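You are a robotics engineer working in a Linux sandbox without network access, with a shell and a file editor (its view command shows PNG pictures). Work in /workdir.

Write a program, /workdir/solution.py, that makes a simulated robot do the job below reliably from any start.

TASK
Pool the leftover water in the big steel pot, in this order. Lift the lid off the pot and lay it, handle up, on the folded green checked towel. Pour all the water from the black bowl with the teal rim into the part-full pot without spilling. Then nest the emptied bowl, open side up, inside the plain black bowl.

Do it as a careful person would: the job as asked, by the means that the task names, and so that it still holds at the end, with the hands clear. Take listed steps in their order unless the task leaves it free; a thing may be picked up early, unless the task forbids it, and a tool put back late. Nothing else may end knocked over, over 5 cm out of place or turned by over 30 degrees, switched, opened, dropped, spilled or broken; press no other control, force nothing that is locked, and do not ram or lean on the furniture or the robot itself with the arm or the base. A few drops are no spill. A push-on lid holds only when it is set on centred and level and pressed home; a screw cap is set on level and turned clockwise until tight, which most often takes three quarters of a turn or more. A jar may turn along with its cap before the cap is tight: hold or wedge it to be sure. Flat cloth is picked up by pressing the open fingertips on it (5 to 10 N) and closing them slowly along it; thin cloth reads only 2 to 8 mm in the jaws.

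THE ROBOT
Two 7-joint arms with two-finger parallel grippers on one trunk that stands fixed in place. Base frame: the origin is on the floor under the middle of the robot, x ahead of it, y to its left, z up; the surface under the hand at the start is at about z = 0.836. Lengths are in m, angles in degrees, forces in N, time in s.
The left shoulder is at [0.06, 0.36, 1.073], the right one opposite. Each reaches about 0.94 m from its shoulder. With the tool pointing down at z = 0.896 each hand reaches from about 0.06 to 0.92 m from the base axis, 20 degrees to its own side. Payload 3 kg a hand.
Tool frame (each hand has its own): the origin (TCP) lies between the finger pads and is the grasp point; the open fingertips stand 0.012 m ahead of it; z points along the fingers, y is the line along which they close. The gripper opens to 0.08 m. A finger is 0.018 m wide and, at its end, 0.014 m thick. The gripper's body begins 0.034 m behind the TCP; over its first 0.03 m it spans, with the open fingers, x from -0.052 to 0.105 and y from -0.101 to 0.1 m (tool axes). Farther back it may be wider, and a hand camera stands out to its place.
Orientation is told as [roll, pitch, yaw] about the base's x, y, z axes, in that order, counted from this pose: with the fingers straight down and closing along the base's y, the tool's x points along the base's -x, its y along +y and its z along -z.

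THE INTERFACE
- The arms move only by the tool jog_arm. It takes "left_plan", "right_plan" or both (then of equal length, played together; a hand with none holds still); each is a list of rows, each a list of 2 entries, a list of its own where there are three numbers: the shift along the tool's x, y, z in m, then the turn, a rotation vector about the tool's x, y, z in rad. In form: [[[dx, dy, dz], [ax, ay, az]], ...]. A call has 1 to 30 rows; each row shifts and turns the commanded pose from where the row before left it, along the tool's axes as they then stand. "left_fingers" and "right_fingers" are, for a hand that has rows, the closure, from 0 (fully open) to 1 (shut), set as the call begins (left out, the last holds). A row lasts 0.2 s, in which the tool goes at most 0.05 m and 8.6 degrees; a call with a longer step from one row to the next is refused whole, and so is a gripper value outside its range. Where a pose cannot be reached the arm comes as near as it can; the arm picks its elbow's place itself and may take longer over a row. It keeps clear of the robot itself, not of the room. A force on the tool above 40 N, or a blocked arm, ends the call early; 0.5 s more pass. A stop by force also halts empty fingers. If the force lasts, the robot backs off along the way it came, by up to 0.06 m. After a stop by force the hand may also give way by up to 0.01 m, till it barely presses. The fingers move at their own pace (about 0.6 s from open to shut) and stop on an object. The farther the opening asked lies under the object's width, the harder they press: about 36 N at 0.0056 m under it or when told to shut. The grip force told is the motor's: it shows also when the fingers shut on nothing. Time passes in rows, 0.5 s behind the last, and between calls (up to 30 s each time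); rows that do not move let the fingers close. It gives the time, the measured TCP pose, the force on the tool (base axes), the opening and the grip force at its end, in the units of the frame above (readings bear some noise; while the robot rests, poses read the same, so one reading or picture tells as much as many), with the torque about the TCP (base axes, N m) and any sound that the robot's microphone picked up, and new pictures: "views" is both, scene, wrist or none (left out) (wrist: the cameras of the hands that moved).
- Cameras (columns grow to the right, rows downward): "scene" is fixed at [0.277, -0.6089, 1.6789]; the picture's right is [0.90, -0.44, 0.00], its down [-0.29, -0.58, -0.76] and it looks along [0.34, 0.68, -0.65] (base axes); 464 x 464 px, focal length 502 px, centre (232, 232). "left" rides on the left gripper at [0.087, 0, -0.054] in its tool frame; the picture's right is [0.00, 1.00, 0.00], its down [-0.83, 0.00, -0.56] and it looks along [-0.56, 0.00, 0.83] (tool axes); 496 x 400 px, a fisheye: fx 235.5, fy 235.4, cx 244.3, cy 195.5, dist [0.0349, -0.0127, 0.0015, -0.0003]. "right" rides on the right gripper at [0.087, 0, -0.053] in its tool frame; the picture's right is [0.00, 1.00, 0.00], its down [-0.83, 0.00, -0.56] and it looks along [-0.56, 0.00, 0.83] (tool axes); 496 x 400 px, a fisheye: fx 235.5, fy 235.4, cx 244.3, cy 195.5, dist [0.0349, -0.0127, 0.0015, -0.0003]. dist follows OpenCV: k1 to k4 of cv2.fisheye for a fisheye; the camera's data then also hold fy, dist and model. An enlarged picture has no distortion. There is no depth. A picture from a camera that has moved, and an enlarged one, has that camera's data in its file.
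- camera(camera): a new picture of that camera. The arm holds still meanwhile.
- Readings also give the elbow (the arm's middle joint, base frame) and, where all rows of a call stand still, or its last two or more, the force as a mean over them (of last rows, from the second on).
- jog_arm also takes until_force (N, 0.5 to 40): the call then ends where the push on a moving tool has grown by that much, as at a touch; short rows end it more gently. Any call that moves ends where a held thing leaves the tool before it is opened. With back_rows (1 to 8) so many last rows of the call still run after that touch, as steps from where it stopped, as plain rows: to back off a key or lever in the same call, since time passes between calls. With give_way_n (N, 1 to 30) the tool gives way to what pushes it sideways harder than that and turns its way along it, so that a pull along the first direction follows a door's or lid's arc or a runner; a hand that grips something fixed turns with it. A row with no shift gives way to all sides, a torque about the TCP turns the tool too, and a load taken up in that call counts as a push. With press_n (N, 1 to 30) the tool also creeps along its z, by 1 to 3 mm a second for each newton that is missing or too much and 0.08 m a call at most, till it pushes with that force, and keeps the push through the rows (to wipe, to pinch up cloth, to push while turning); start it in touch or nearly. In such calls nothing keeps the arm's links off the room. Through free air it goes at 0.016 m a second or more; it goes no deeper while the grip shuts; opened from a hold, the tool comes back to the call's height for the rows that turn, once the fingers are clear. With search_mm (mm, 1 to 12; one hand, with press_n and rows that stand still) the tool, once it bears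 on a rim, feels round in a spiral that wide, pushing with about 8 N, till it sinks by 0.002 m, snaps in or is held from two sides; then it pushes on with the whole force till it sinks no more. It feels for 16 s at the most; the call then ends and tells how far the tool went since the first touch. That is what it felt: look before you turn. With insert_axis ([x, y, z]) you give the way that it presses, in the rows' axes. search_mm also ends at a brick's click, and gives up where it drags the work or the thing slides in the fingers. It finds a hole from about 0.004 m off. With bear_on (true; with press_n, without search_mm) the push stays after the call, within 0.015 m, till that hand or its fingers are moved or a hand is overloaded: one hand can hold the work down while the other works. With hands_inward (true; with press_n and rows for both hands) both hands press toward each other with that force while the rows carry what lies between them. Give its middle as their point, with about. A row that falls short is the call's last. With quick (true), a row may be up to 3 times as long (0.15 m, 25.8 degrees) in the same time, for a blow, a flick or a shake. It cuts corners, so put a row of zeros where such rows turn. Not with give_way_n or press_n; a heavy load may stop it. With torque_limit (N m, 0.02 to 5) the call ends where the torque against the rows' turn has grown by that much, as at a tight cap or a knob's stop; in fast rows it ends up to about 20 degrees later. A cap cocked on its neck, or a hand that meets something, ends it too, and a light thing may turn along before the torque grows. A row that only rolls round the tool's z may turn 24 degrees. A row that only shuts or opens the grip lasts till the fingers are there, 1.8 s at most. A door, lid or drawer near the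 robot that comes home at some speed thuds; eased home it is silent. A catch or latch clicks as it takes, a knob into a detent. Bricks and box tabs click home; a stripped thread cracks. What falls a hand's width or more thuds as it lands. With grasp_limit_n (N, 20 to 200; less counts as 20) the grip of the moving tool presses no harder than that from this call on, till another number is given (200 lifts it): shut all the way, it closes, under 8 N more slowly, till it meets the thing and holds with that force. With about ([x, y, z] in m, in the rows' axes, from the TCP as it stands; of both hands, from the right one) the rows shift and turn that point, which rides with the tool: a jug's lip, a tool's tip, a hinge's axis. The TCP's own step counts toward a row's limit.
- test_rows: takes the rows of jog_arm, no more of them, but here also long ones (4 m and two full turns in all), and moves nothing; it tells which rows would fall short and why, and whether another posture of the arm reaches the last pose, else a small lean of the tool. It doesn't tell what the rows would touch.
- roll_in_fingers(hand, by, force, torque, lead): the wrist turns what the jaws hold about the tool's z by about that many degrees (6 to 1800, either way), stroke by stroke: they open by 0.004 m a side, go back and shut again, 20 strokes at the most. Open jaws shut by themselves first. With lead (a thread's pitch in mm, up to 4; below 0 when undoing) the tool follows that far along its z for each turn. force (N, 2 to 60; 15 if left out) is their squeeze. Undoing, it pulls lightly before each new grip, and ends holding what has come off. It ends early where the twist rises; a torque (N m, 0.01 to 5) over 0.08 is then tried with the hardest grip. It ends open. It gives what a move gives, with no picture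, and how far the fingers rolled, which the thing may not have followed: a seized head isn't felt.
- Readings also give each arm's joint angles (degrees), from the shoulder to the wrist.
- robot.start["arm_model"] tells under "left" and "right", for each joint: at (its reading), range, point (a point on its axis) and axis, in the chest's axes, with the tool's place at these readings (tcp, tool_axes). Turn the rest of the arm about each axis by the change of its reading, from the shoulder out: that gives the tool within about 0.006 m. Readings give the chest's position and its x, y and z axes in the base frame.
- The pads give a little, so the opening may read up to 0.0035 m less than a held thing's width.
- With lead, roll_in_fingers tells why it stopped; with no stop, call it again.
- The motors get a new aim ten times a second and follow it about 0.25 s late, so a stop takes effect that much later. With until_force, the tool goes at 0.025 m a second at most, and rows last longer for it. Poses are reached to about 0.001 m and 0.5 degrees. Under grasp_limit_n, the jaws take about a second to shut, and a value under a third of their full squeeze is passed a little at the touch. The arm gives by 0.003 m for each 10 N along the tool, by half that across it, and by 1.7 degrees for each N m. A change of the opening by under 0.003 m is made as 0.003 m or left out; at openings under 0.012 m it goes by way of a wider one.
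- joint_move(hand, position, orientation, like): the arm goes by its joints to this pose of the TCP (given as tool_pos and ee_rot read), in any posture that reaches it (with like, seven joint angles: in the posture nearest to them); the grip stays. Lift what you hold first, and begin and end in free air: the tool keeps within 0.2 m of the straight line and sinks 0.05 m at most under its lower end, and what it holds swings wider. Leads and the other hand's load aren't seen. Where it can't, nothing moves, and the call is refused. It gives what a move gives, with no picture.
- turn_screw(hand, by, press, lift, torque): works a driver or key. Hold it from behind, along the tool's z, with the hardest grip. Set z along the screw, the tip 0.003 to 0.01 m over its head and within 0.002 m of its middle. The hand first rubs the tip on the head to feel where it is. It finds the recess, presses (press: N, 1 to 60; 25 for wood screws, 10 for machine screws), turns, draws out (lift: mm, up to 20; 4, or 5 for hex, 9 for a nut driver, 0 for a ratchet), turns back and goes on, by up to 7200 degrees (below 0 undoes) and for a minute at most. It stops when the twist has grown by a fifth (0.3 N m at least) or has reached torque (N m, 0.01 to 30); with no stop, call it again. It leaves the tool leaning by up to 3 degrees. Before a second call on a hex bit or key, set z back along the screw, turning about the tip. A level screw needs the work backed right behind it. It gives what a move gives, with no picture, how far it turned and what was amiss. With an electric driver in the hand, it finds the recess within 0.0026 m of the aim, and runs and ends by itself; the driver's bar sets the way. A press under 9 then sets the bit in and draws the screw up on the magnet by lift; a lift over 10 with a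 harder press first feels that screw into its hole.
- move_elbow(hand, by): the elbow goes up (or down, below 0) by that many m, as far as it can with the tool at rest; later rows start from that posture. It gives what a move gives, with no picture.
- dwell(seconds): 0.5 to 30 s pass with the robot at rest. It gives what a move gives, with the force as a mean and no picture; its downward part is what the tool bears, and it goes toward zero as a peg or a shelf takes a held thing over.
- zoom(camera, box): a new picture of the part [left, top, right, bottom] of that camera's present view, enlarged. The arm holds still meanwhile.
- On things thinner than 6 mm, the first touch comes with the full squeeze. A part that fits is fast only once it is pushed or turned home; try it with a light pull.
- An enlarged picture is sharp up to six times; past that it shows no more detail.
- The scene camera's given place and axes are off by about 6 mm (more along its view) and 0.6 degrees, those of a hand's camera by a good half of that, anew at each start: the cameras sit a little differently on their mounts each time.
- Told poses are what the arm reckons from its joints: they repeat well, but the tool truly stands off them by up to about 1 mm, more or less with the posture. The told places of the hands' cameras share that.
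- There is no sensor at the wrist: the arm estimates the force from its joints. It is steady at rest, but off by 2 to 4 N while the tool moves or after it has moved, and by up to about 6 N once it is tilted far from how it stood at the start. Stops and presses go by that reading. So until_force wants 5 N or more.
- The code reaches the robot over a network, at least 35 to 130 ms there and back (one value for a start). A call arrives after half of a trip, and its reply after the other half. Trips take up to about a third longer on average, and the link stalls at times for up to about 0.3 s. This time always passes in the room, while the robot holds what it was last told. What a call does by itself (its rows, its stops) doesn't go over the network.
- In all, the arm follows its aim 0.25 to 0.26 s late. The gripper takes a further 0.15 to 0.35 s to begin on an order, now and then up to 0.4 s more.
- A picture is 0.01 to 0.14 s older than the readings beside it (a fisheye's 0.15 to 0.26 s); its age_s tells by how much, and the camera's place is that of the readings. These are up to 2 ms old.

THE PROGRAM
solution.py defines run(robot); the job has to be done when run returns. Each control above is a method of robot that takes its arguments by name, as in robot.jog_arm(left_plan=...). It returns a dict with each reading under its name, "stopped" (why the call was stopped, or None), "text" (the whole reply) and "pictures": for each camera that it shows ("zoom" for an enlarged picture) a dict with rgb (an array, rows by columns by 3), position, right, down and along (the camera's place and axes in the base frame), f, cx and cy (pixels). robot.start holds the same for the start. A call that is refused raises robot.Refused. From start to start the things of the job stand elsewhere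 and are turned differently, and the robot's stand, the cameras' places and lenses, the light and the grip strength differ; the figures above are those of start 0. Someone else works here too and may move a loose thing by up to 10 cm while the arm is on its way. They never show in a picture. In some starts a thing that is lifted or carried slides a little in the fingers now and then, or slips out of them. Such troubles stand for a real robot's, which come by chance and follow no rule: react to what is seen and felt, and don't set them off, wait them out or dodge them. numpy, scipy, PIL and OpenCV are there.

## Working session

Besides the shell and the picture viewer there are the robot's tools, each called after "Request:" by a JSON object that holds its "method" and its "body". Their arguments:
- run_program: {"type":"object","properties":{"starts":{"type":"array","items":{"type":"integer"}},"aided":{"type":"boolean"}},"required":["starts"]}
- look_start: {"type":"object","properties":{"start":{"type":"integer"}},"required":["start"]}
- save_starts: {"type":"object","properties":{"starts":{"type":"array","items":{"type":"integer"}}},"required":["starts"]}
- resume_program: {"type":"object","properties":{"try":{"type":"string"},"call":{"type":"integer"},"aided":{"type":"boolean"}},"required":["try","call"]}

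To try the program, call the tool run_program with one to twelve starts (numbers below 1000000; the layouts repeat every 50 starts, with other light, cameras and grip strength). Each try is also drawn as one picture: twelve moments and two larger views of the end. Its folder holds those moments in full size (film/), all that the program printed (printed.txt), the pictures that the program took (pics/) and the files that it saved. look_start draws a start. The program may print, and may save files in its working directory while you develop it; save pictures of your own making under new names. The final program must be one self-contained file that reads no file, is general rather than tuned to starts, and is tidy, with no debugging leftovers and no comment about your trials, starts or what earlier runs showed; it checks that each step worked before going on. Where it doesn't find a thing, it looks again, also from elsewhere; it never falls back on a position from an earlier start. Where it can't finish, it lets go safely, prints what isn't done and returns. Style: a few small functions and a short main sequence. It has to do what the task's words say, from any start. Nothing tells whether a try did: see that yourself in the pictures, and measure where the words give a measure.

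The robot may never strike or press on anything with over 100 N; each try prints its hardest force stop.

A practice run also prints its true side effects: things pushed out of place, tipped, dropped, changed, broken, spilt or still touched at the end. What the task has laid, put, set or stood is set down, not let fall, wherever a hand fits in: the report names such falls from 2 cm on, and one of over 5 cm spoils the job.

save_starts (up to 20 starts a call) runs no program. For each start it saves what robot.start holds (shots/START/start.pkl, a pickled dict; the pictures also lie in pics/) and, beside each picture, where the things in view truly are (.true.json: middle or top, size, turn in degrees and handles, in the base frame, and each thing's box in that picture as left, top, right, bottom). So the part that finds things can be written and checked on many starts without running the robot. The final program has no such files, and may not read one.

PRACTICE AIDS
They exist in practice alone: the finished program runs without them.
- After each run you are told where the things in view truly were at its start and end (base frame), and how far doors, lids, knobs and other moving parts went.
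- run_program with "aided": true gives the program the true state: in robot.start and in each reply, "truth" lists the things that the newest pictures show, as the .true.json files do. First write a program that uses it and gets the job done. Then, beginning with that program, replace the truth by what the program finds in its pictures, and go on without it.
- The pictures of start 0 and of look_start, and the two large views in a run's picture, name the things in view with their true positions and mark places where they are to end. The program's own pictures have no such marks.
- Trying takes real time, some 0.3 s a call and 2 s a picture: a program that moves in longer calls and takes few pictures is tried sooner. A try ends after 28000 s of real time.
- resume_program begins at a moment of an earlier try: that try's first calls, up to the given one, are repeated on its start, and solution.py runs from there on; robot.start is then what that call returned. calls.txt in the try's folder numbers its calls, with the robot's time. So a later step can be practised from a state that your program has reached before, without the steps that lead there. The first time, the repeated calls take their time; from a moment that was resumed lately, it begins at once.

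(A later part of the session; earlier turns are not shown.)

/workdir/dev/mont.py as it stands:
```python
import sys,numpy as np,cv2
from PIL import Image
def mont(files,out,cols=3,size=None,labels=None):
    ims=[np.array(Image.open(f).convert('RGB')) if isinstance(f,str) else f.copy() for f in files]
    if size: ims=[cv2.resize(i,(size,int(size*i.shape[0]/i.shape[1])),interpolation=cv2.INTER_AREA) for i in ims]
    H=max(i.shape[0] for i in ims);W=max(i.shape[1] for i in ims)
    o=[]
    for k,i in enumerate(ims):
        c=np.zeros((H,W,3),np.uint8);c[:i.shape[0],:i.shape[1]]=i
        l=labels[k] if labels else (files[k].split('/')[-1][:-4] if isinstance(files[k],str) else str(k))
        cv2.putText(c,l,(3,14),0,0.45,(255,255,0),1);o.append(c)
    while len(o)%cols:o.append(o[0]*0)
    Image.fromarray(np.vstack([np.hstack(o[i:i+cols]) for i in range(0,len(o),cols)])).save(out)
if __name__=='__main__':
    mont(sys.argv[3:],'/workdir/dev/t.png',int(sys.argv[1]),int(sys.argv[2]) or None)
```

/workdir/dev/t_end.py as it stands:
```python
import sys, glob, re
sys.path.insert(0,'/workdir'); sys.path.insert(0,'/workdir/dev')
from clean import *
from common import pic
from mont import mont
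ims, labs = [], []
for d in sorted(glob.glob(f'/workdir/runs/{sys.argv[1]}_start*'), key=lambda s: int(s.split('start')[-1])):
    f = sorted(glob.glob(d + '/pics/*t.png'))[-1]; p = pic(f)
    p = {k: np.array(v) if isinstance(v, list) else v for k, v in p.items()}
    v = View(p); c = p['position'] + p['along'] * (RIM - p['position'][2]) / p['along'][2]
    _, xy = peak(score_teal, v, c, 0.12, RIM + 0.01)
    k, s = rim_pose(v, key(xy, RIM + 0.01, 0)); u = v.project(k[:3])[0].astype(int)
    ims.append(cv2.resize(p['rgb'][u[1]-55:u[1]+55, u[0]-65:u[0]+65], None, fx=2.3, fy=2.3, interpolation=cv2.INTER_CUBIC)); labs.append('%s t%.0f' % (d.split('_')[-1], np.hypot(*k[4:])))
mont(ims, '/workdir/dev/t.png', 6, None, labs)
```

View /workdir/runs/070_start293/film.png

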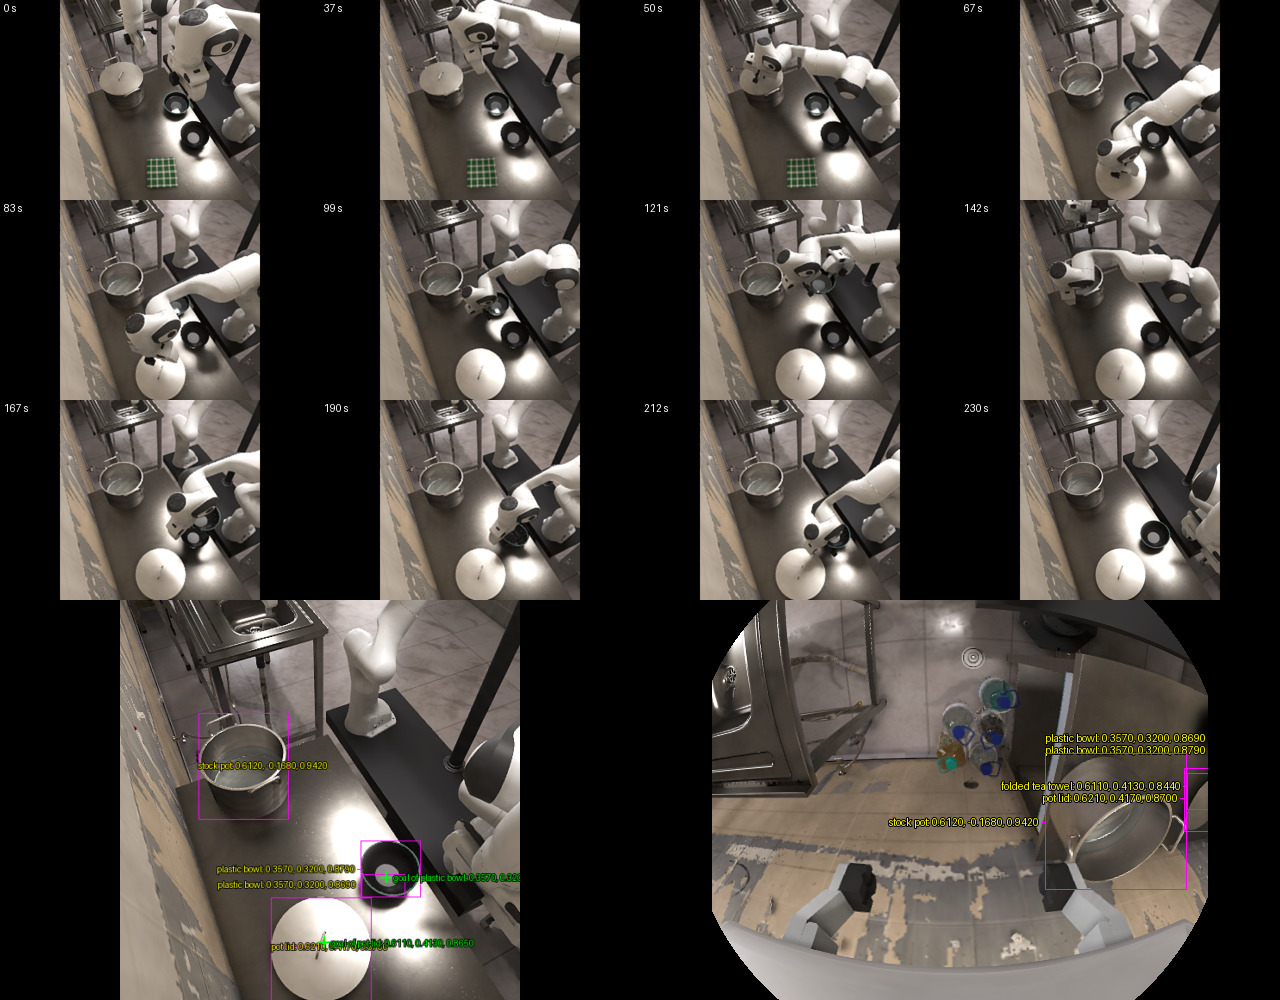

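Request:
{"method": "run_program", "body": {"starts": [298,299,300,301,302,303,304,305,306,307,308,309]}}

```text
start 298: the program ran to its end; ended at 215 s after 80 calls; force stops 0; side effects: none; picture: runs/071_start298/film.png
truly, at the start (base frame, m): pot lid middle [0.612, -0.168, 1.026], turned -130.0 degrees; folded tea towel middle [0.655, 0.253, 0.844], turned -110.0 degrees; plastic bowl middle [0.37, 0.03, 0.869], turned -90.0 degrees; stock pot middle [0.612, -0.168, 0.942], turned -82.0 degrees; black bowl top [0.404, 0.492, 0.84], turned 64.0 degrees
truly, at the end (base frame, m): pot lid middle [0.656, 0.246, 0.87], turned 30.0 degrees; plastic bowl middle [0.407, 0.493, 0.881], turned -10.0 degrees; stock pot middle [0.612, -0.168, 0.942], turned -82.0 degrees; black bowl top [0.407, 0.492, 0.84], turned 64.0 degrees; plastic bowl middle [0.407, 0.492, 0.869], turned 64.0 degrees

start 299: the program ran to its end; ended at 212 s after 81 calls; force stops 0; side effects: none; picture: runs/071_start299/film.png
truly, at the start (base frame, m): pot lid middle [0.562, -0.068, 1.026], turned -130.0 degrees; folded tea towel middle [0.565, 0.5, 0.844], turned 67.0 degrees; plastic bowl middle [0.289, -0.021, 0.869], turned 67.0 degrees; stock pot middle [0.562, -0.068, 0.942], turned -82.0 degrees; black bowl top [0.307, 0.579, 0.84], turned -74.0 degrees
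truly, at the end (base frame, m): pot lid middle [0.567, 0.503, 0.87], turned 15.0 degrees; folded tea towel middle [0.565, 0.5, 0.844], turned 67.0 degrees; plastic bowl middle [0.31, 0.579, 0.878], turned 88.0 degrees; stock pot middle [0.562, -0.068, 0.942], turned -82.0 degrees; black bowl top [0.31, 0.579, 0.84], turned -71.0 degrees; plastic bowl middle [0.31, 0.579, 0.869], turned -71.0 degrees

start 300: the program ran to its end; ended at 204 s after 80 calls; force stops 0; side effects: none; picture: runs/071_start300/film.png
truly, at the start (base frame, m): pot lid middle [0.612, -0.068, 1.026], turned -130.0 degrees; folded tea towel middle [0.613, 0.269, 0.844], turned 51.0 degrees; plastic bowl middle [0.363, 0.285, 0.869], turned 5.0 degrees; stock pot middle [0.612, -0.068, 0.942], turned -82.0 degrees; black bowl top [0.493, 0.526, 0.84], turned -26.0 degrees
truly, at the end (base frame, m): pot lid middle [0.611, 0.265, 0.87], turned -30.0 degrees; plastic bowl middle [0.494, 0.528, 0.878], turned 87.0 degrees; stock pot middle [0.612, -0.068, 0.942], turned -82.0 degrees; black bowl top [0.495, 0.527, 0.84], turned -25.0 degrees; plastic bowl middle [0.495, 0.527, 0.869], turned -25.0 degrees

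start 301: the program ran to its end; ended at 214 s after 79 calls; force stops 0; side effects: none; picture: runs/071_start301/film.png
truly, at the start (base frame, m): pot lid middle [0.562, -0.168, 1.026], turned -130.0 degrees; folded tea towel middle [0.63, 0.141, 0.844], turned 169.0 degrees; plastic bowl middle [0.282, 0.092, 0.869], turned 94.0 degrees; stock pot middle [0.562, -0.168, 0.942], turned -82.0 degrees; black bowl top [0.314, 0.329, 0.84], turned 166.0 degrees
truly, at the end (base frame, m): pot lid middle [0.633, 0.138, 0.87], turned 0.0 degrees; plastic bowl middle [0.313, 0.327, 0.881], turned 87.0 degrees; stock pot middle [0.562, -0.168, 0.942], turned -82.0 degrees; black bowl top [0.313, 0.327, 0.84], turned 166.0 degrees; plastic bowl middle [0.313, 0.327, 0.869], turned 166.0 degrees

start 302: the program ran to its end; ended at 213 s after 79 calls; force stops 0; side effects: none; picture: runs/071_start302/film.png
truly, at the start (base frame, m): pot lid middle [0.562, -0.118, 1.026], turned -130.0 degrees; folded tea towel middle [0.708, 0.282, 0.844], turned -10.0 degrees; plastic bowl middle [0.351, 0.182, 0.869], turned 79.0 degrees; stock pot middle [0.562, -0.118, 0.942], turned -82.0 degrees; black bowl top [0.471, 0.512, 0.84], turned 19.0 degrees
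truly, at the end (base frame, m): pot lid middle [0.666, 0.283, 0.87], turned -15.0 degrees; plastic bowl middle [0.468, 0.512, 0.882], turned 158.0 degrees; stock pot middle [0.562, -0.118, 0.942], turned -82.0 degrees; black bowl top [0.47, 0.51, 0.84], turned 17.0 degrees; plastic bowl middle [0.47, 0.51, 0.869], turned 17.0 degrees

start 303: the program ran to its end; ended at 212 s after 80 calls; force stops 0; side effects: none; picture: runs/071_start303/film.png
truly, at the start (base frame, m): pot lid middle [0.562, -0.068, 1.026], turned -130.0 degrees; folded tea towel middle [0.61, 0.267, 0.844], turned -18.0 degrees; plastic bowl middle [0.29, 0.015, 0.869], turned -21.0 degrees; stock pot middle [0.562, -0.068, 0.942], turned -82.0 degrees; black bowl top [0.519, 0.499, 0.84], turned 16.0 degrees; plastic bowl middle [0.519, 0.499, 0.869], turned 16.0 degrees
truly, at the end (base frame, m): pot lid middle [0.605, 0.269, 0.87], turned -15.0 degrees; plastic bowl middle [0.517, 0.498, 0.882], turned 31.0 degrees; stock pot middle [0.562, -0.068, 0.942], turned -82.0 degrees; black bowl top [0.517, 0.496, 0.84], turned 15.0 degrees; plastic bowl middle [0.517, 0.496, 0.869], turned 15.0 degrees

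start 304: the program ran to its end; ended at 212 s after 80 calls; force stops 0; side effects: none; picture: runs/071_start304/film.png
truly, at the start (base frame, m): pot lid middle [0.562, -0.118, 1.026], turned -130.0 degrees; folded tea towel middle [0.617, 0.443, 0.844], turned 126.0 degrees; plastic bowl middle [0.43, 0.201, 0.869], turned -128.0 degrees; stock pot middle [0.562, -0.118, 0.942], turned -82.0 degrees; black bowl top [0.305, 0.46, 0.84], turned 42.0 degrees; plastic bowl middle [0.305, 0.46, 0.869], turned 42.0 degrees
truly, at the end (base frame, m): pot lid middle [0.616, 0.438, 0.87], turned 0.0 degrees; plastic bowl middle [0.305, 0.457, 0.878], turned -113.0 degrees; stock pot middle [0.562, -0.118, 0.942], turned -82.0 degrees; black bowl top [0.304, 0.457, 0.84], turned 45.0 degrees; plastic bowl middle [0.304, 0.457, 0.869], turned 45.0 degrees

start 305: the program ran to its end; ended at 222 s after 81 calls; force stops 0; side effects: none; picture: runs/071_start305/film.png
truly, at the start (base frame, m): pot lid middle [0.562, -0.218, 1.026], turned -130.0 degrees; folded tea towel middle [0.595, 0.162, 0.844], turned 48.0 degrees; plastic bowl middle [0.281, -0.097, 0.869], turned -95.0 degrees; stock pot middle [0.562, -0.218, 0.942], turned -82.0 degrees; black bowl top [0.297, 0.228, 0.84], turned -37.0 degrees
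truly, at the end (base frame, m): pot lid middle [0.583, 0.163, 0.87], turned -120.0 degrees; plastic bowl middle [0.296, 0.225, 0.879], turned -149.0 degrees; stock pot middle [0.562, -0.218, 0.942], turned -82.0 degrees; black bowl top [0.294, 0.227, 0.84], turned -36.0 degrees

start 306: the program ran to its end; ended at 212 s after 80 calls; force stops 0; side effects: none; picture: runs/071_start306/film.png
truly, at the start (base frame, m): pot lid middle [0.612, -0.068, 1.026], turned -130.0 degrees; folded tea towel middle [0.741, 0.286, 0.844], turned 40.0 degrees; plastic bowl middle [0.329, 0.062, 0.869], turned -79.0 degrees; stock pot middle [0.612, -0.068, 0.942], turned -82.0 degrees; black bowl top [0.346, 0.428, 0.84], turned 49.0 degrees; plastic bowl middle [0.346, 0.428, 0.869], turned 49.0 degrees
truly, at the end (base frame, m): pot lid middle [0.716, 0.29, 0.87], turned -15.0 degrees; plastic bowl middle [0.351, 0.427, 0.877], turned -108.0 degrees; stock pot middle [0.612, -0.068, 0.942], turned -82.0 degrees; black bowl top [0.351, 0.427, 0.84], turned 50.0 degrees; plastic bowl middle [0.351, 0.427, 0.869], turned 50.0 degrees

start 307: the program ran to its end; ended at 225 s after 82 calls; force stops 0; side effects: none; picture: runs/071_start307/film.png
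truly, at the start (base frame, m): pot lid middle [0.562, -0.068, 1.026], turned -130.0 degrees; folded tea towel middle [0.598, 0.41, 0.844], turned 173.0 degrees; plastic bowl middle [0.287, 0.017, 0.869], turned 116.0 degrees; stock pot middle [0.562, -0.068, 0.942], turned -82.0 degrees; black bowl top [0.29, 0.384, 0.84], turned 58.0 degrees
truly, at the end (base frame, m): pot lid middle [0.595, 0.41, 0.87], turned 30.0 degrees; plastic bowl middle [0.288, 0.386, 0.882], turned 91.0 degrees; stock pot middle [0.562, -0.068, 0.942], turned -82.0 degrees; black bowl top [0.285, 0.385, 0.84], turned 51.0 degrees; plastic bowl middle [0.285, 0.385, 0.869], turned 51.0 degrees

start 308: the program ran to its end; ended at 215 s after 80 calls; force stops 0; side effects: none; picture: runs/071_start308/film.png
truly, at the start (base frame, m): pot lid middle [0.562, -0.118, 1.026], turned -130.0 degrees; folded tea towel middle [0.671, 0.339, 0.844], turned -1.0 degrees; plastic bowl middle [0.305, 0.282, 0.869], turned -98.0 degrees; stock pot middle [0.562, -0.118, 0.942], turned -82.0 degrees; black bowl top [0.369, 0.538, 0.84], turned -8.0 degrees
truly, at the end (base frame, m): pot lid middle [0.663, 0.34, 0.87], turned 0.0 degrees; plastic bowl middle [0.371, 0.535, 0.884], turned -152.0 degrees; stock pot middle [0.562, -0.118, 0.942], turned -82.0 degrees; black bowl top [0.367, 0.537, 0.84], turned -7.0 degrees; plastic bowl middle [0.367, 0.537, 0.869], turned -7.0 degrees

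start 309: the program ran to its end; ended at 205 s after 80 calls; force stops 0; side effects: none; picture: runs/071_start309/film.png
truly, at the start (base frame, m): pot lid middle [0.562, -0.068, 1.026], turned -130.0 degrees; folded tea towel middle [0.651, 0.365, 0.844], turned -74.0 degrees; plastic bowl middle [0.297, 0.146, 0.869], turned 87.0 degrees; stock pot middle [0.562, -0.068, 0.942], turned -82.0 degrees; black bowl top [0.357, 0.361, 0.84], turned -29.0 degrees
truly, at the end (base frame, m): pot lid middle [0.659, 0.363, 0.87], turned 0.0 degrees; plastic bowl middle [0.352, 0.363, 0.877], turned 83.0 degrees; stock pot middle [0.562, -0.068, 0.942], turned -82.0 degrees; black bowl top [0.352, 0.363, 0.84], turned -30.0 degrees; plastic bowl middle [0.352, 0.363, 0.869], turned -30.0 degrees
```

Request:
{"method": "run_program", "body": {"starts": [310,311,312,313,314,315,316,317,318,319,320,321]}}

```text
start 310: the program ran to its end; ended at 215 s after 80 calls; force stops 0; side effects: none; picture: runs/072_start310/film.png
truly, at the start (base frame, m): pot lid middle [0.562, -0.068, 1.026], turned -130.0 degrees; folded tea towel middle [0.703, 0.346, 0.844], turned 31.0 degrees; plastic bowl middle [0.344, 0.255, 0.869], turned 7.0 degrees; stock pot middle [0.562, -0.068, 0.942], turned -82.0 degrees; black bowl top [0.404, 0.527, 0.84], turned -37.0 degrees; plastic bowl middle [0.404, 0.527, 0.869], turned -37.0 degrees
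truly, at the end (base frame, m): pot lid middle [0.662, 0.348, 0.87], turned 0.0 degrees; folded tea towel middle [0.703, 0.346, 0.844], turned 31.0 degrees; plastic bowl middle [0.403, 0.525, 0.881], turned 87.0 degrees; stock pot middle [0.562, -0.068, 0.942], turned -82.0 degrees; black bowl top [0.404, 0.524, 0.84], turned -39.0 degrees; plastic bowl middle [0.404, 0.524, 0.869], turned -39.0 degrees

start 311: the program ran to its end; ended at 217 s after 87 calls; force stops 0; side effects: none; picture: runs/072_start311/film.png
truly, at the start (base frame, m): pot lid middle [0.597, -0.269, 1.026], turned -175.0 degrees; folded tea towel middle [0.878, 0.016, 0.844], turned 64.0 degrees; plastic bowl middle [0.499, -0.015, 0.869], turned 136.0 degrees; stock pot middle [0.597, -0.269, 0.942], turned -127.0 degrees; black bowl top [0.725, 0.244, 0.84], turned -52.0 degrees
truly, at the end (base frame, m): pot lid middle [0.887, 0.012, 0.87], turned 176.0 degrees; plastic bowl middle [0.726, 0.245, 0.881], turned -130.0 degrees; stock pot middle [0.597, -0.269, 0.942], turned -127.0 degrees; black bowl top [0.726, 0.246, 0.84], turned -53.0 degrees

start 312: the program ran to its end; ended at 217 s after 79 calls; force stops 0; side effects: none; picture: runs/072_start312/film.png
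truly, at the start (base frame, m): pot lid middle [0.612, -0.168, 1.026], turned -130.0 degrees; folded tea towel middle [0.748, 0.292, 0.844], turned 0.0 degrees; plastic bowl middle [0.347, 0.068, 0.869], turned 94.0 degrees; stock pot middle [0.612, -0.168, 0.942], turned -82.0 degrees; black bowl top [0.368, 0.312, 0.84], turned -105.0 degrees
truly, at the end (base frame, m): pot lid middle [0.711, 0.29, 0.87], turned 1.0 degrees; plastic bowl middle [0.368, 0.301, 0.879], turned 140.0 degrees; stock pot middle [0.612, -0.168, 0.942], turned -82.0 degrees; black bowl top [0.366, 0.3, 0.84], turned -108.0 degrees

start 313: the program ran to its end; ended at 221 s after 81 calls; force stops 0; side effects: none; picture: runs/072_start313/film.png
truly, at the start (base frame, m): pot lid middle [0.612, -0.168, 1.026], turned -130.0 degrees; folded tea towel middle [0.715, 0.357, 0.844], turned -22.0 degrees; plastic bowl middle [0.32, -0.015, 0.869], turned -88.0 degrees; stock pot middle [0.612, -0.168, 0.942], turned -82.0 degrees; black bowl top [0.325, 0.385, 0.84], turned -80.0 degrees
truly, at the end (base frame, m): pot lid middle [0.721, 0.356, 0.87], turned 31.0 degrees; plastic bowl middle [0.318, 0.386, 0.878], turned -112.0 degrees; stock pot middle [0.612, -0.168, 0.942], turned -82.0 degrees; black bowl top [0.318, 0.386, 0.84], turned -92.0 degrees; plastic bowl middle [0.318, 0.386, 0.869], turned -92.0 degrees

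start 314: the program ran to its end; ended at 218 s after 80 calls; force stops 0; side effects: none; picture: runs/072_start314/film.png
truly, at the start (base frame, m): pot lid middle [0.562, -0.168, 1.026], turned -130.0 degrees; folded tea towel middle [0.658, 0.391, 0.844], turned 61.0 degrees; plastic bowl middle [0.287, 0.12, 0.869], turned -157.0 degrees; stock pot middle [0.562, -0.168, 0.942], turned -82.0 degrees; black bowl top [0.357, 0.363, 0.84], turned 49.0 degrees
truly, at the end (base frame, m): pot lid middle [0.656, 0.392, 0.87], turned 0.0 degrees; plastic bowl middle [0.357, 0.362, 0.879], turned -171.0 degrees; stock pot middle [0.562, -0.168, 0.942], turned -82.0 degrees; black bowl top [0.357, 0.362, 0.84], turned 50.0 degrees; plastic bowl middle [0.357, 0.362, 0.869], turned 50.0 degrees

start 315: the program ran to its end; ended at 193 s after 65 calls; force stops 0; side effects: none; picture: runs/072_start315/film.png
truly, at the start (base frame, m): pot lid middle [0.562, -0.118, 1.026], turned -130.0 degrees; folded tea towel middle [0.543, 0.445, 0.844], turned -17.0 degrees; plastic bowl middle [0.405, 0.195, 0.869], turned -130.0 degrees; stock pot middle [0.562, -0.118, 0.942], turned -82.0 degrees; black bowl top [0.315, 0.5, 0.84], turned 12.0 degrees
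truly, at the end (base frame, m): pot lid middle [0.546, 0.456, 0.87], turned 15.0 degrees; folded tea towel middle [0.543, 0.445, 0.844], turned -17.0 degrees; plastic bowl middle [0.312, 0.495, 0.878], turned -99.0 degrees; stock pot middle [0.562, -0.118, 0.942], turned -82.0 degrees; black bowl top [0.313, 0.496, 0.84], turned 13.0 degrees; plastic bowl middle [0.313, 0.496, 0.869], turned 13.0 degrees

start 316: the program ran to its end; ended at 213 s after 80 calls; force stops 0; side effects: none; picture: runs/072_start316/film.png
truly, at the start (base frame, m): pot lid middle [0.562, -0.068, 1.026], turned -130.0 degrees; folded tea towel middle [0.7, 0.377, 0.844], turned -38.0 degrees; plastic bowl middle [0.365, 0.258, 0.869], turned -159.0 degrees; stock pot middle [0.562, -0.068, 0.942], turned -82.0 degrees; black bowl top [0.345, 0.596, 0.84], turned -40.0 degrees
truly, at the end (base frame, m): pot lid middle [0.663, 0.39, 0.87], turned -15.0 degrees; folded tea towel middle [0.7, 0.377, 0.844], turned -38.0 degrees; plastic bowl middle [0.346, 0.6, 0.88], turned -70.0 degrees; stock pot middle [0.562, -0.068, 0.942], turned -82.0 degrees; black bowl top [0.346, 0.6, 0.84], turned -40.0 degrees; plastic bowl middle [0.346, 0.6, 0.869], turned -40.0 degrees

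start 317: the program ran to its end; ended at 210 s after 80 calls; force stops 0; side effects: none; picture: runs/072_start317/film.png
truly, at the start (base frame, m): pot lid middle [0.612, -0.118, 1.026], turned -130.0 degrees; folded tea towel middle [0.615, 0.312, 0.844], turned -64.0 degrees; plastic bowl middle [0.357, -0.065, 0.869], turned -82.0 degrees; stock pot middle [0.612, -0.118, 0.942], turned -82.0 degrees; black bowl top [0.33, 0.467, 0.84], turned 108.0 degrees; plastic bowl middle [0.33, 0.467, 0.869], turned 108.0 degrees
truly, at the end (base frame, m): pot lid middle [0.621, 0.315, 0.87], turned 0.0 degrees; folded tea towel middle [0.615, 0.312, 0.844], turned -64.0 degrees; plastic bowl middle [0.327, 0.468, 0.877], turned -120.0 degrees; stock pot middle [0.612, -0.118, 0.942], turned -82.0 degrees; black bowl top [0.326, 0.468, 0.84], turned 105.0 degrees; plastic bowl middle [0.326, 0.468, 0.869], turned 105.0 degrees

start 318: the program ran to its end; ended at 215 s after 81 calls; force stops 0; side effects: none; picture: runs/072_start318/film.png
truly, at the start (base frame, m): pot lid middle [0.562, -0.068, 1.026], turned -130.0 degrees; folded tea towel middle [0.674, 0.349, 0.844], turned 84.0 degrees; plastic bowl middle [0.291, 0.081, 0.869], turned 13.0 degrees; stock pot middle [0.562, -0.068, 0.942], turned -82.0 degrees; black bowl top [0.412, 0.318, 0.84], turned -35.0 degrees; plastic bowl middle [0.412, 0.318, 0.869], turned -35.0 degrees
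truly, at the end (base frame, m): pot lid middle [0.663, 0.337, 0.87], turned 15.0 degrees; plastic bowl middle [0.41, 0.308, 0.881], turned 47.0 degrees; stock pot middle [0.561, -0.068, 0.942], turned -82.0 degrees; black bowl top [0.41, 0.308, 0.84], turned -35.0 degrees

start 319: the program ran to its end; ended at 226 s after 81 calls; force stops 0; side effects: none; picture: runs/072_start319/film.png
truly, at the start (base frame, m): pot lid middle [0.562, -0.168, 1.026], turned -130.0 degrees; folded tea towel middle [0.599, 0.137, 0.844], turned 103.0 degrees; plastic bowl middle [0.299, 0.134, 0.869], turned 4.0 degrees; stock pot middle [0.562, -0.168, 0.942], turned -82.0 degrees; black bowl top [0.444, 0.402, 0.84], turned -111.0 degrees; plastic bowl middle [0.444, 0.402, 0.869], turned -111.0 degrees
truly, at the end (base frame, m): pot lid middle [0.597, 0.138, 0.87], turned 15.0 degrees; plastic bowl middle [0.441, 0.402, 0.881], turned 51.0 degrees; stock pot middle [0.562, -0.168, 0.942], turned -82.0 degrees; black bowl top [0.441, 0.4, 0.84], turned -113.0 degrees; plastic bowl middle [0.441, 0.4, 0.869], turned -113.0 degrees

start 320: the program ran to its end; ended at 223 s after 80 calls; force stops 0; side effects: none; picture: runs/072_start320/film.png
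truly, at the start (base frame, m): pot lid middle [0.562, -0.168, 1.026], turned -130.0 degrees; folded tea towel middle [0.664, 0.388, 0.844], turned -13.0 degrees; plastic bowl middle [0.341, 0.196, 0.869], turned -77.0 degrees; stock pot middle [0.562, -0.168, 0.942], turned -82.0 degrees; black bowl top [0.357, 0.468, 0.84], turned 41.0 degrees
truly, at the end (base frame, m): pot lid middle [0.666, 0.387, 0.87], turned 0.0 degrees; plastic bowl middle [0.356, 0.463, 0.879], turned -34.0 degrees; stock pot middle [0.562, -0.168, 0.942], turned -82.0 degrees; black bowl top [0.356, 0.463, 0.84], turned 37.0 degrees; plastic bowl middle [0.356, 0.463, 0.869], turned 37.0 degrees

start 321: the program ran to its end; ended at 214 s after 80 calls; force stops 0; side effects: none; picture: runs/072_start321/film.png
truly, at the start (base frame, m): pot lid middle [0.562, -0.118, 1.026], turned -130.0 degrees; folded tea towel middle [0.688, 0.407, 0.844], turned 43.0 degrees; plastic bowl middle [0.32, 0.08, 0.869], turned -90.0 degrees; stock pot middle [0.562, -0.118, 0.942], turned -82.0 degrees; black bowl top [0.375, 0.467, 0.84], turned -158.0 degrees; plastic bowl middle [0.375, 0.467, 0.869], turned -158.0 degrees
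truly, at the end (base frame, m): pot lid middle [0.667, 0.406, 0.87], turned 30.0 degrees; plastic bowl middle [0.372, 0.469, 0.882], turned -59.0 degrees; stock pot middle [0.562, -0.118, 0.942], turned -82.0 degrees; black bowl top [0.371, 0.468, 0.84], turned -162.0 degrees; plastic bowl middle [0.371, 0.468, 0.869], turned -162.0 degrees
```

```bash
cd /workdir && for d in runs/071_* runs/072_*; do if [ -s $d/printed.txt ]; then echo "== $d"; cat $d/printed.txt; fi; done; python3 dev/t_end.py 071; cp dev/t.png dev/t71.png; python3 dev/t_end.py 072; python3 -c "
from PIL import Image
a=Image.open('dev/t71.png');b=Image.open('dev/t.png')
c=Image.new('RGB',(a.width,a.height+b.height));c.paste(a,(0,0));c.paste(b,(0,a.height));c.save('dev/t.png')"; sed -n 1005,1074p solution.py; for s in 072_start315 072_start311 070_start297; do echo $s; tr '\n' ';' < runs/$s/calls.txt | sed 's/ s / /g; s/jog_arm/j/g; s/camera/C/g'; echo; done
```

```text
    set_jaws(hold, 0.025)
    travel(backed(hold), way[-1])
    move(backed(hold), [way[0]], speed=0.12)
    cell.rest = rim_pose(look(arm), way[0])[0]
    close_on(hold, cell.rest)


def seat(cell, arm):
    """Levels the bowl that is held by its very rim, lowers it home and lets go."""
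    slanted = gauge(cell, look(arm))
    black = slanted[:2] - 0.002 * heading(slanted[3])     # the black bowl has centred itself under the other
    move(cell.hold, [raised(slanted, 0.01), key(black, RIM + 0.028, slanted[3])], speed=0.03)
    move(cell.hold, [key(black, RIM + 0.008, slanted[3])], speed=0.015, until_force=6)
    release(cell.hold, 0.012)
    rise(arm)


def nest_bowl(cell):
    """Nests the teal bowl in the black one, and sees from above that it sits there level."""
    arm = cell.arm_for(cell.places["black bowl"])
    if not cell.hold and apart(cell.places["teal bowl"], cell.places["black bowl"]) > BOWL_R:
        take_emptied(cell, arm)
    if cell.hold:
        set_in(cell, arm)
    nested = key(cell.places["black bowl"], RIM + 0.01, 0)
    for _ in range(4):
        pose, shown = rim_pose(look_from({arm: WATCH}, nested, RIM), nested)
        if shown < 0.6 or apart(pose, nested) > 0.05:
            break
        if np.hypot(*pose[4:]) < 9:
            return
        take_by_rim(cell, arm, pose)
        seat(cell, arm)
    raise Failed("the bowl does not sit level in the black one")


def persist(cell, step):
    """Does a step; if it fails, frees the hands, looks round afresh and tries again."""
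    for attempt in range(7):
        try:
            if attempt:
                clear_hands(cell)
                survey(cell)
            return step(cell)
        except Failed as trouble:
            print(f"Setback: {trouble}")
    raise Failed("it failed at every attempt")


def withdraw(cell):
    """Leaves the hands empty and out of the way."""
    for _ in range(3):
        try:
            return clear_hands(cell)
        except Failed as trouble:
            print(f"The hands are not clear yet: {trouble}")


def run(robot):
    cell = Cell(robot)
    steps = {"lay the lid on the towel": lay_lid, "pour the water into the pot": pour_water,
             "nest the bowl in the black one": nest_bowl}
    try:
        survey(cell)
        for name, step in list(steps.items()):
            persist(cell, step)
            del steps[name]
    except Failed as trouble:
        print(f"Not done: {'; '.join(steps)} ({trouble})")
    withdraw(cell)
072_start315
1 0.2 C;2 0.3 C;3 5.3 j;4 7.0 j;5 7.1 C;6 10.7 j;7 10.8 C;8 41.8 j;9 43.2 j;10 47.7 j;11 47.8 C;12 50.1 j;13 53.6 j;14 55.0 j;15 57.8 j;16 61.7 j;17 65.5 j;18 68.7 j;19 71.6 j;20 72.8 j;21 75.5 j;22 77.5 j;23 77.6 C;24 87.8 j;25 88.6 j;26 93.3 j;27 93.4 C;28 96.7 j;29 96.8 C;30 98.0 j;31 101.4 j;32 102.6 j;33 103.8 j;34 110.4 j;35 111.6 j;36 115.0 j;37 116.3 j;38 122.9 j;39 128.1 j;40 133.3 j;41 134.5 j;42 137.7 j;43 137.8 C;44 142.9 j;45 147.3 j;46 147.4 C;47 149.4 j;48 155.8 j;49 158.4 dwell;50 163.0 j;51 163.1 C;52 169.5 j;53 169.6 C;54 172.4 j;55 172.5 C;56 174.9 j;57 177.5 j;58 178.7 j;59 181.3 j;60 182.9 j;61 185.6 j;62 185.7 C;63 190.6 j;64 191.7 j;65 193.1 j;
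072_start311
1 0.1 C;2 0.2 C;3 3.5 j;4 6.0 j;5 6.1 C;6 9.7 j;7 9.7 C;8 40.7 j;9 42.1 j;10 45.4 j;11 45.5 C;12 47.8 j;13 51.4 j;14 52.6 j;15 55.1 j;16 60.4 j;17 63.5 j;18 66.2 j;19 67.4 j;20 70.0 j;21 72.0 j;22 72.1 C;23 78.3 j;24 79.1 j;25 84.2 j;26 84.3 C;27 87.6 j;28 87.7 C;29 89.0 j;30 92.4 j;31 93.6 j;32 94.8 j;33 100.1 j;34 101.3 j;35 104.7 j;36 106.1 j;37 112.7 j;38 116.5 j;39 120.3 j;40 122.5 j;41 125.7 j;42 125.8 C;43 130.4 j;44 134.4 j;45 134.5 C;46 140.3 j;47 146.7 j;48 149.2 dwell;49 153.8 j;50 153.9 C;51 158.3 j;52 158.4 C;53 161.4 j;54 161.5 C;55 163.9 j;56 164.0 C;57 166.8 j;58 166.9 C;59 169.6 j;60 169.7 C;61 172.3 j;62 172.4 C;63 174.9 j;64 177.1 j;65 178.3 j;66 180.9 j;67 182.5 j;68 184.8 j;69 184.9 C;70 186.0 j;71 188.2 j;72 190.8 j;73 190.9 C;74 192.1 j;75 195.6 j;76 196.7 j;77 196.8 C;78 200.3 j;79 202.3 j;80 203.5 j;81 206.1 j;82 207.9 j;83 209.9 j;84 210.0 C;85 213.8 j;86 214.8 j;87 216.6 j;
070_start297
1 0.1 C;2 0.2 C;3 3.2 j;4 6.1 j;5 6.2 C;6 9.8 j;7 9.8 C;8 39.6 j;9 41.0 j;10 44.7 j;11 44.8 C;12 47.0 j;13 50.4 j;14 51.6 j;15 54.4 j;16 58.6 j;17 61.9 j;18 64.8 j;19 66.1 j;20 68.7 j;21 70.7 j;22 70.8 C;23 80.8 j;24 82.1 j;25 86.0 j;26 89.8 j;27 89.9 C;28 92.9 j;29 93.0 C;30 94.3 j;31 97.8 j;32 99.2 j;33 101.2 j;34 102.0 j;35 105.5 j;36 106.7 j;37 110.1 j;38 111.5 j;39 118.2 j;40 122.8 j;41 127.4 j;42 128.4 j;43 131.6 j;44 131.7 C;45 136.1 j;46 136.1 C;47 140.5 j;48 146.9 j;49 149.5 dwell;50 154.2 j;51 154.4 C;52 160.5 j;53 166.1 j;54 166.2 C;55 169.0 j;56 169.1 C;57 171.9 j;58 172.0 C;59 174.7 j;60 174.8 C;61 177.2 j;62 177.3 C;63 180.0 j;64 180.1 C;65 182.4 j;66 185.0 j;67 186.2 j;68 188.8 j;69 190.5 j;70 192.8 j;71 192.8 C;72 193.9 j;73 195.9 j;74 198.6 j;75 198.7 C;76 199.9 j;77 203.4 j;78 204.6 j;79 204.7 C;80 207.5 j;81 209.9 j;82 210.9 j;83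 213.5 j;84 215.3 j;85 217.4 j;86 217.5 C;87 222.4 j;88 223.5 j;89 225.3 j;
```

View /workdir/dev/t.png

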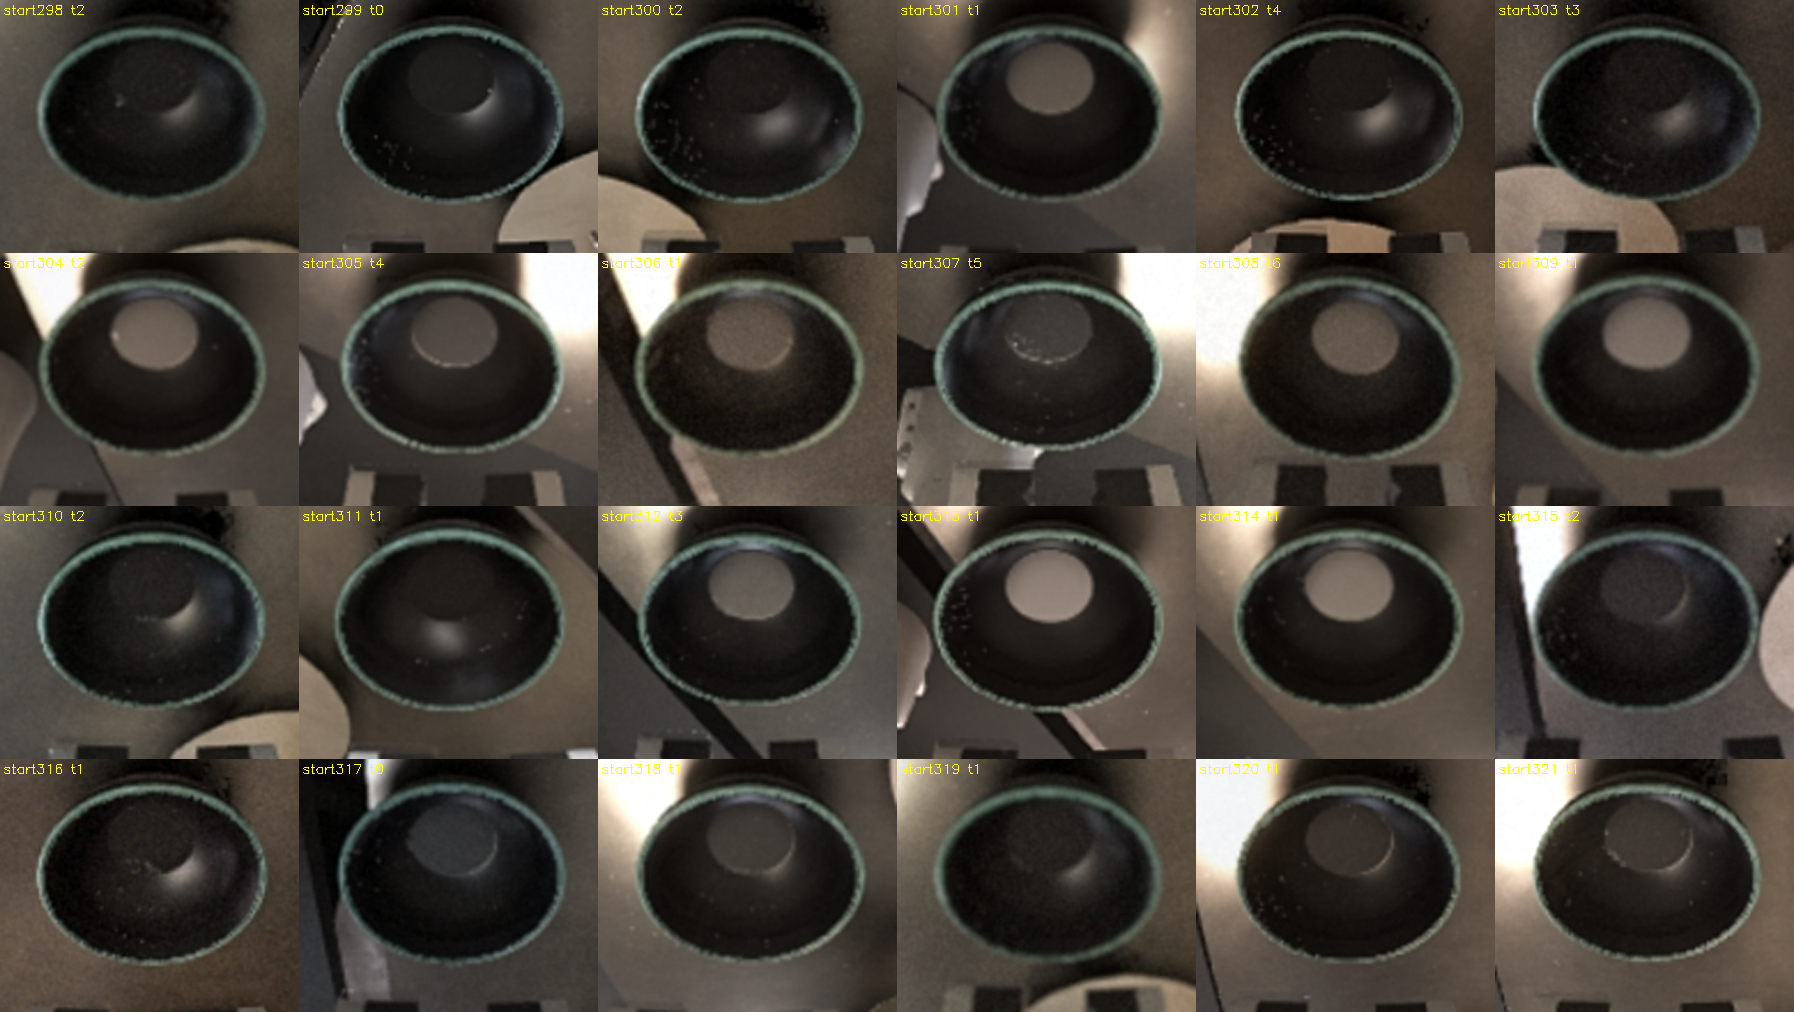

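View /workdir/runs/072_start315/film.png

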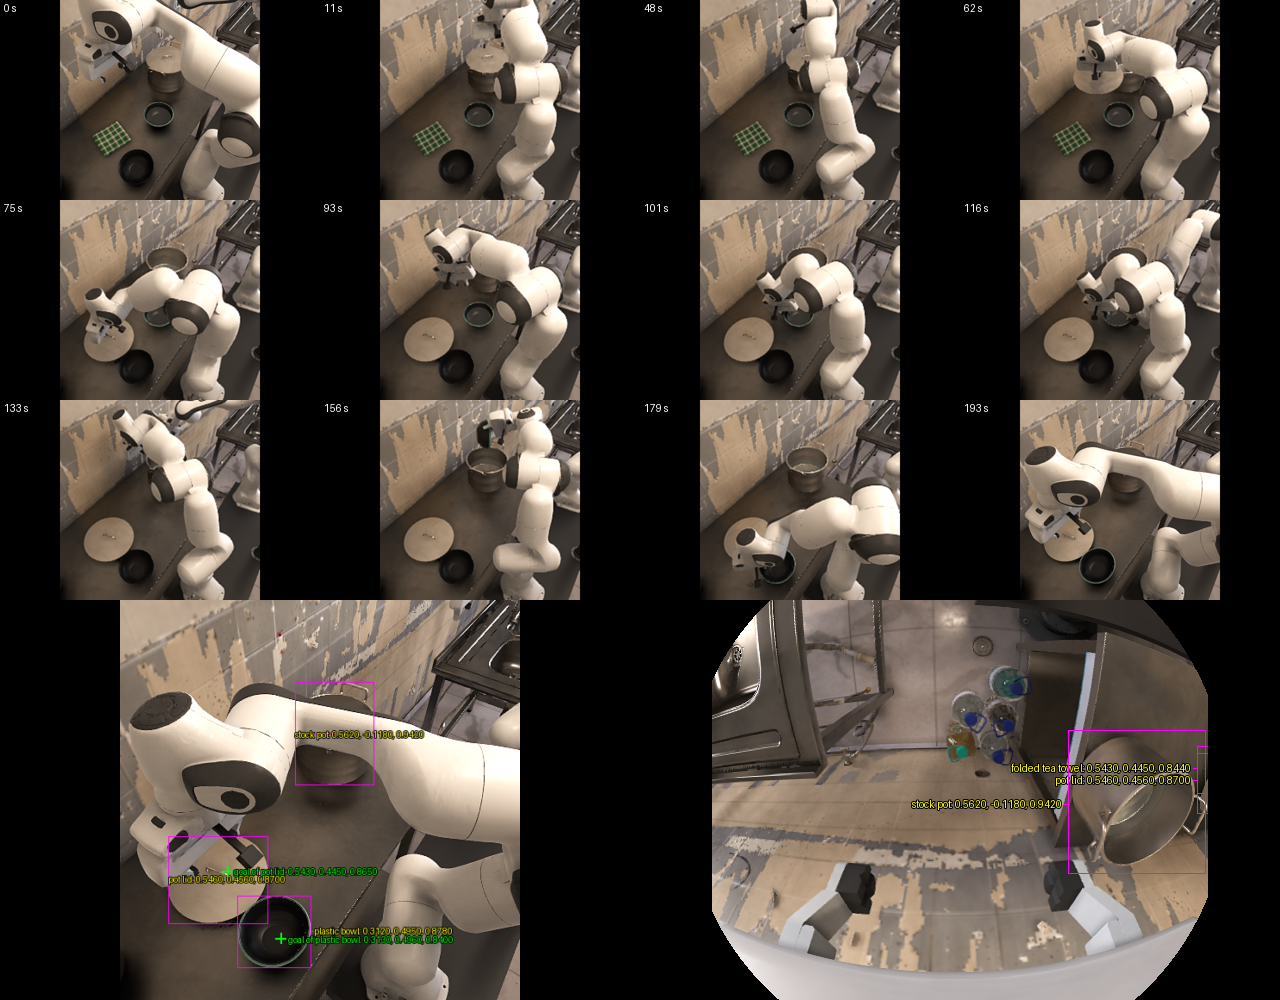

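Request:
{"method": "run_program", "body": {"starts": [322,323]}}

```text
start 322: the program ran to its end; ended at 211 s after 79 calls; force stops 0; side effects: none; picture: runs/073_start322/film.png
truly, at the start (base frame, m): pot lid middle [0.562, -0.218, 1.026], turned -130.0 degrees; folded tea towel middle [0.525, 0.184, 0.844], turned -22.0 degrees; plastic bowl middle [0.287, 0.068, 0.869], turned -99.0 degrees; stock pot middle [0.562, -0.218, 0.942], turned -82.0 degrees; black bowl top [0.324, 0.285, 0.84], turned 91.0 degrees
truly, at the end (base frame, m): pot lid middle [0.529, 0.178, 0.87], turned -120.0 degrees; plastic bowl middle [0.324, 0.281, 0.879], turned -91.0 degrees; stock pot middle [0.562, -0.218, 0.942], turned -82.0 degrees; black bowl top [0.324, 0.281, 0.84], turned 92.0 degrees; rag bag middle [0.62, 0.72, 0.962], turned -70.0 degrees

start 323: the program ran to its end; ended at 205 s after 80 calls; force stops 0; side effects: none; picture: runs/073_start323/film.png
truly, at the start (base frame, m): pot lid middle [0.562, -0.118, 1.026], turned -130.0 degrees; folded tea towel middle [0.571, 0.448, 0.844], turned 93.0 degrees; plastic bowl middle [0.3, 0.124, 0.869], turned -170.0 degrees; stock pot middle [0.562, -0.118, 0.942], turned -82.0 degrees; black bowl top [0.292, 0.545, 0.84], turned -22.0 degrees
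truly, at the end (base frame, m): pot lid middle [0.564, 0.444, 0.87], turned 0.0 degrees; plastic bowl middle [0.292, 0.545, 0.881], turned -146.0 degrees; stock pot middle [0.562, -0.118, 0.942], turned -82.0 degrees; black bowl top [0.291, 0.544, 0.84], turned -24.0 degrees; plastic bowl middle [0.291, 0.544, 0.869], turned -24.0 degrees
```

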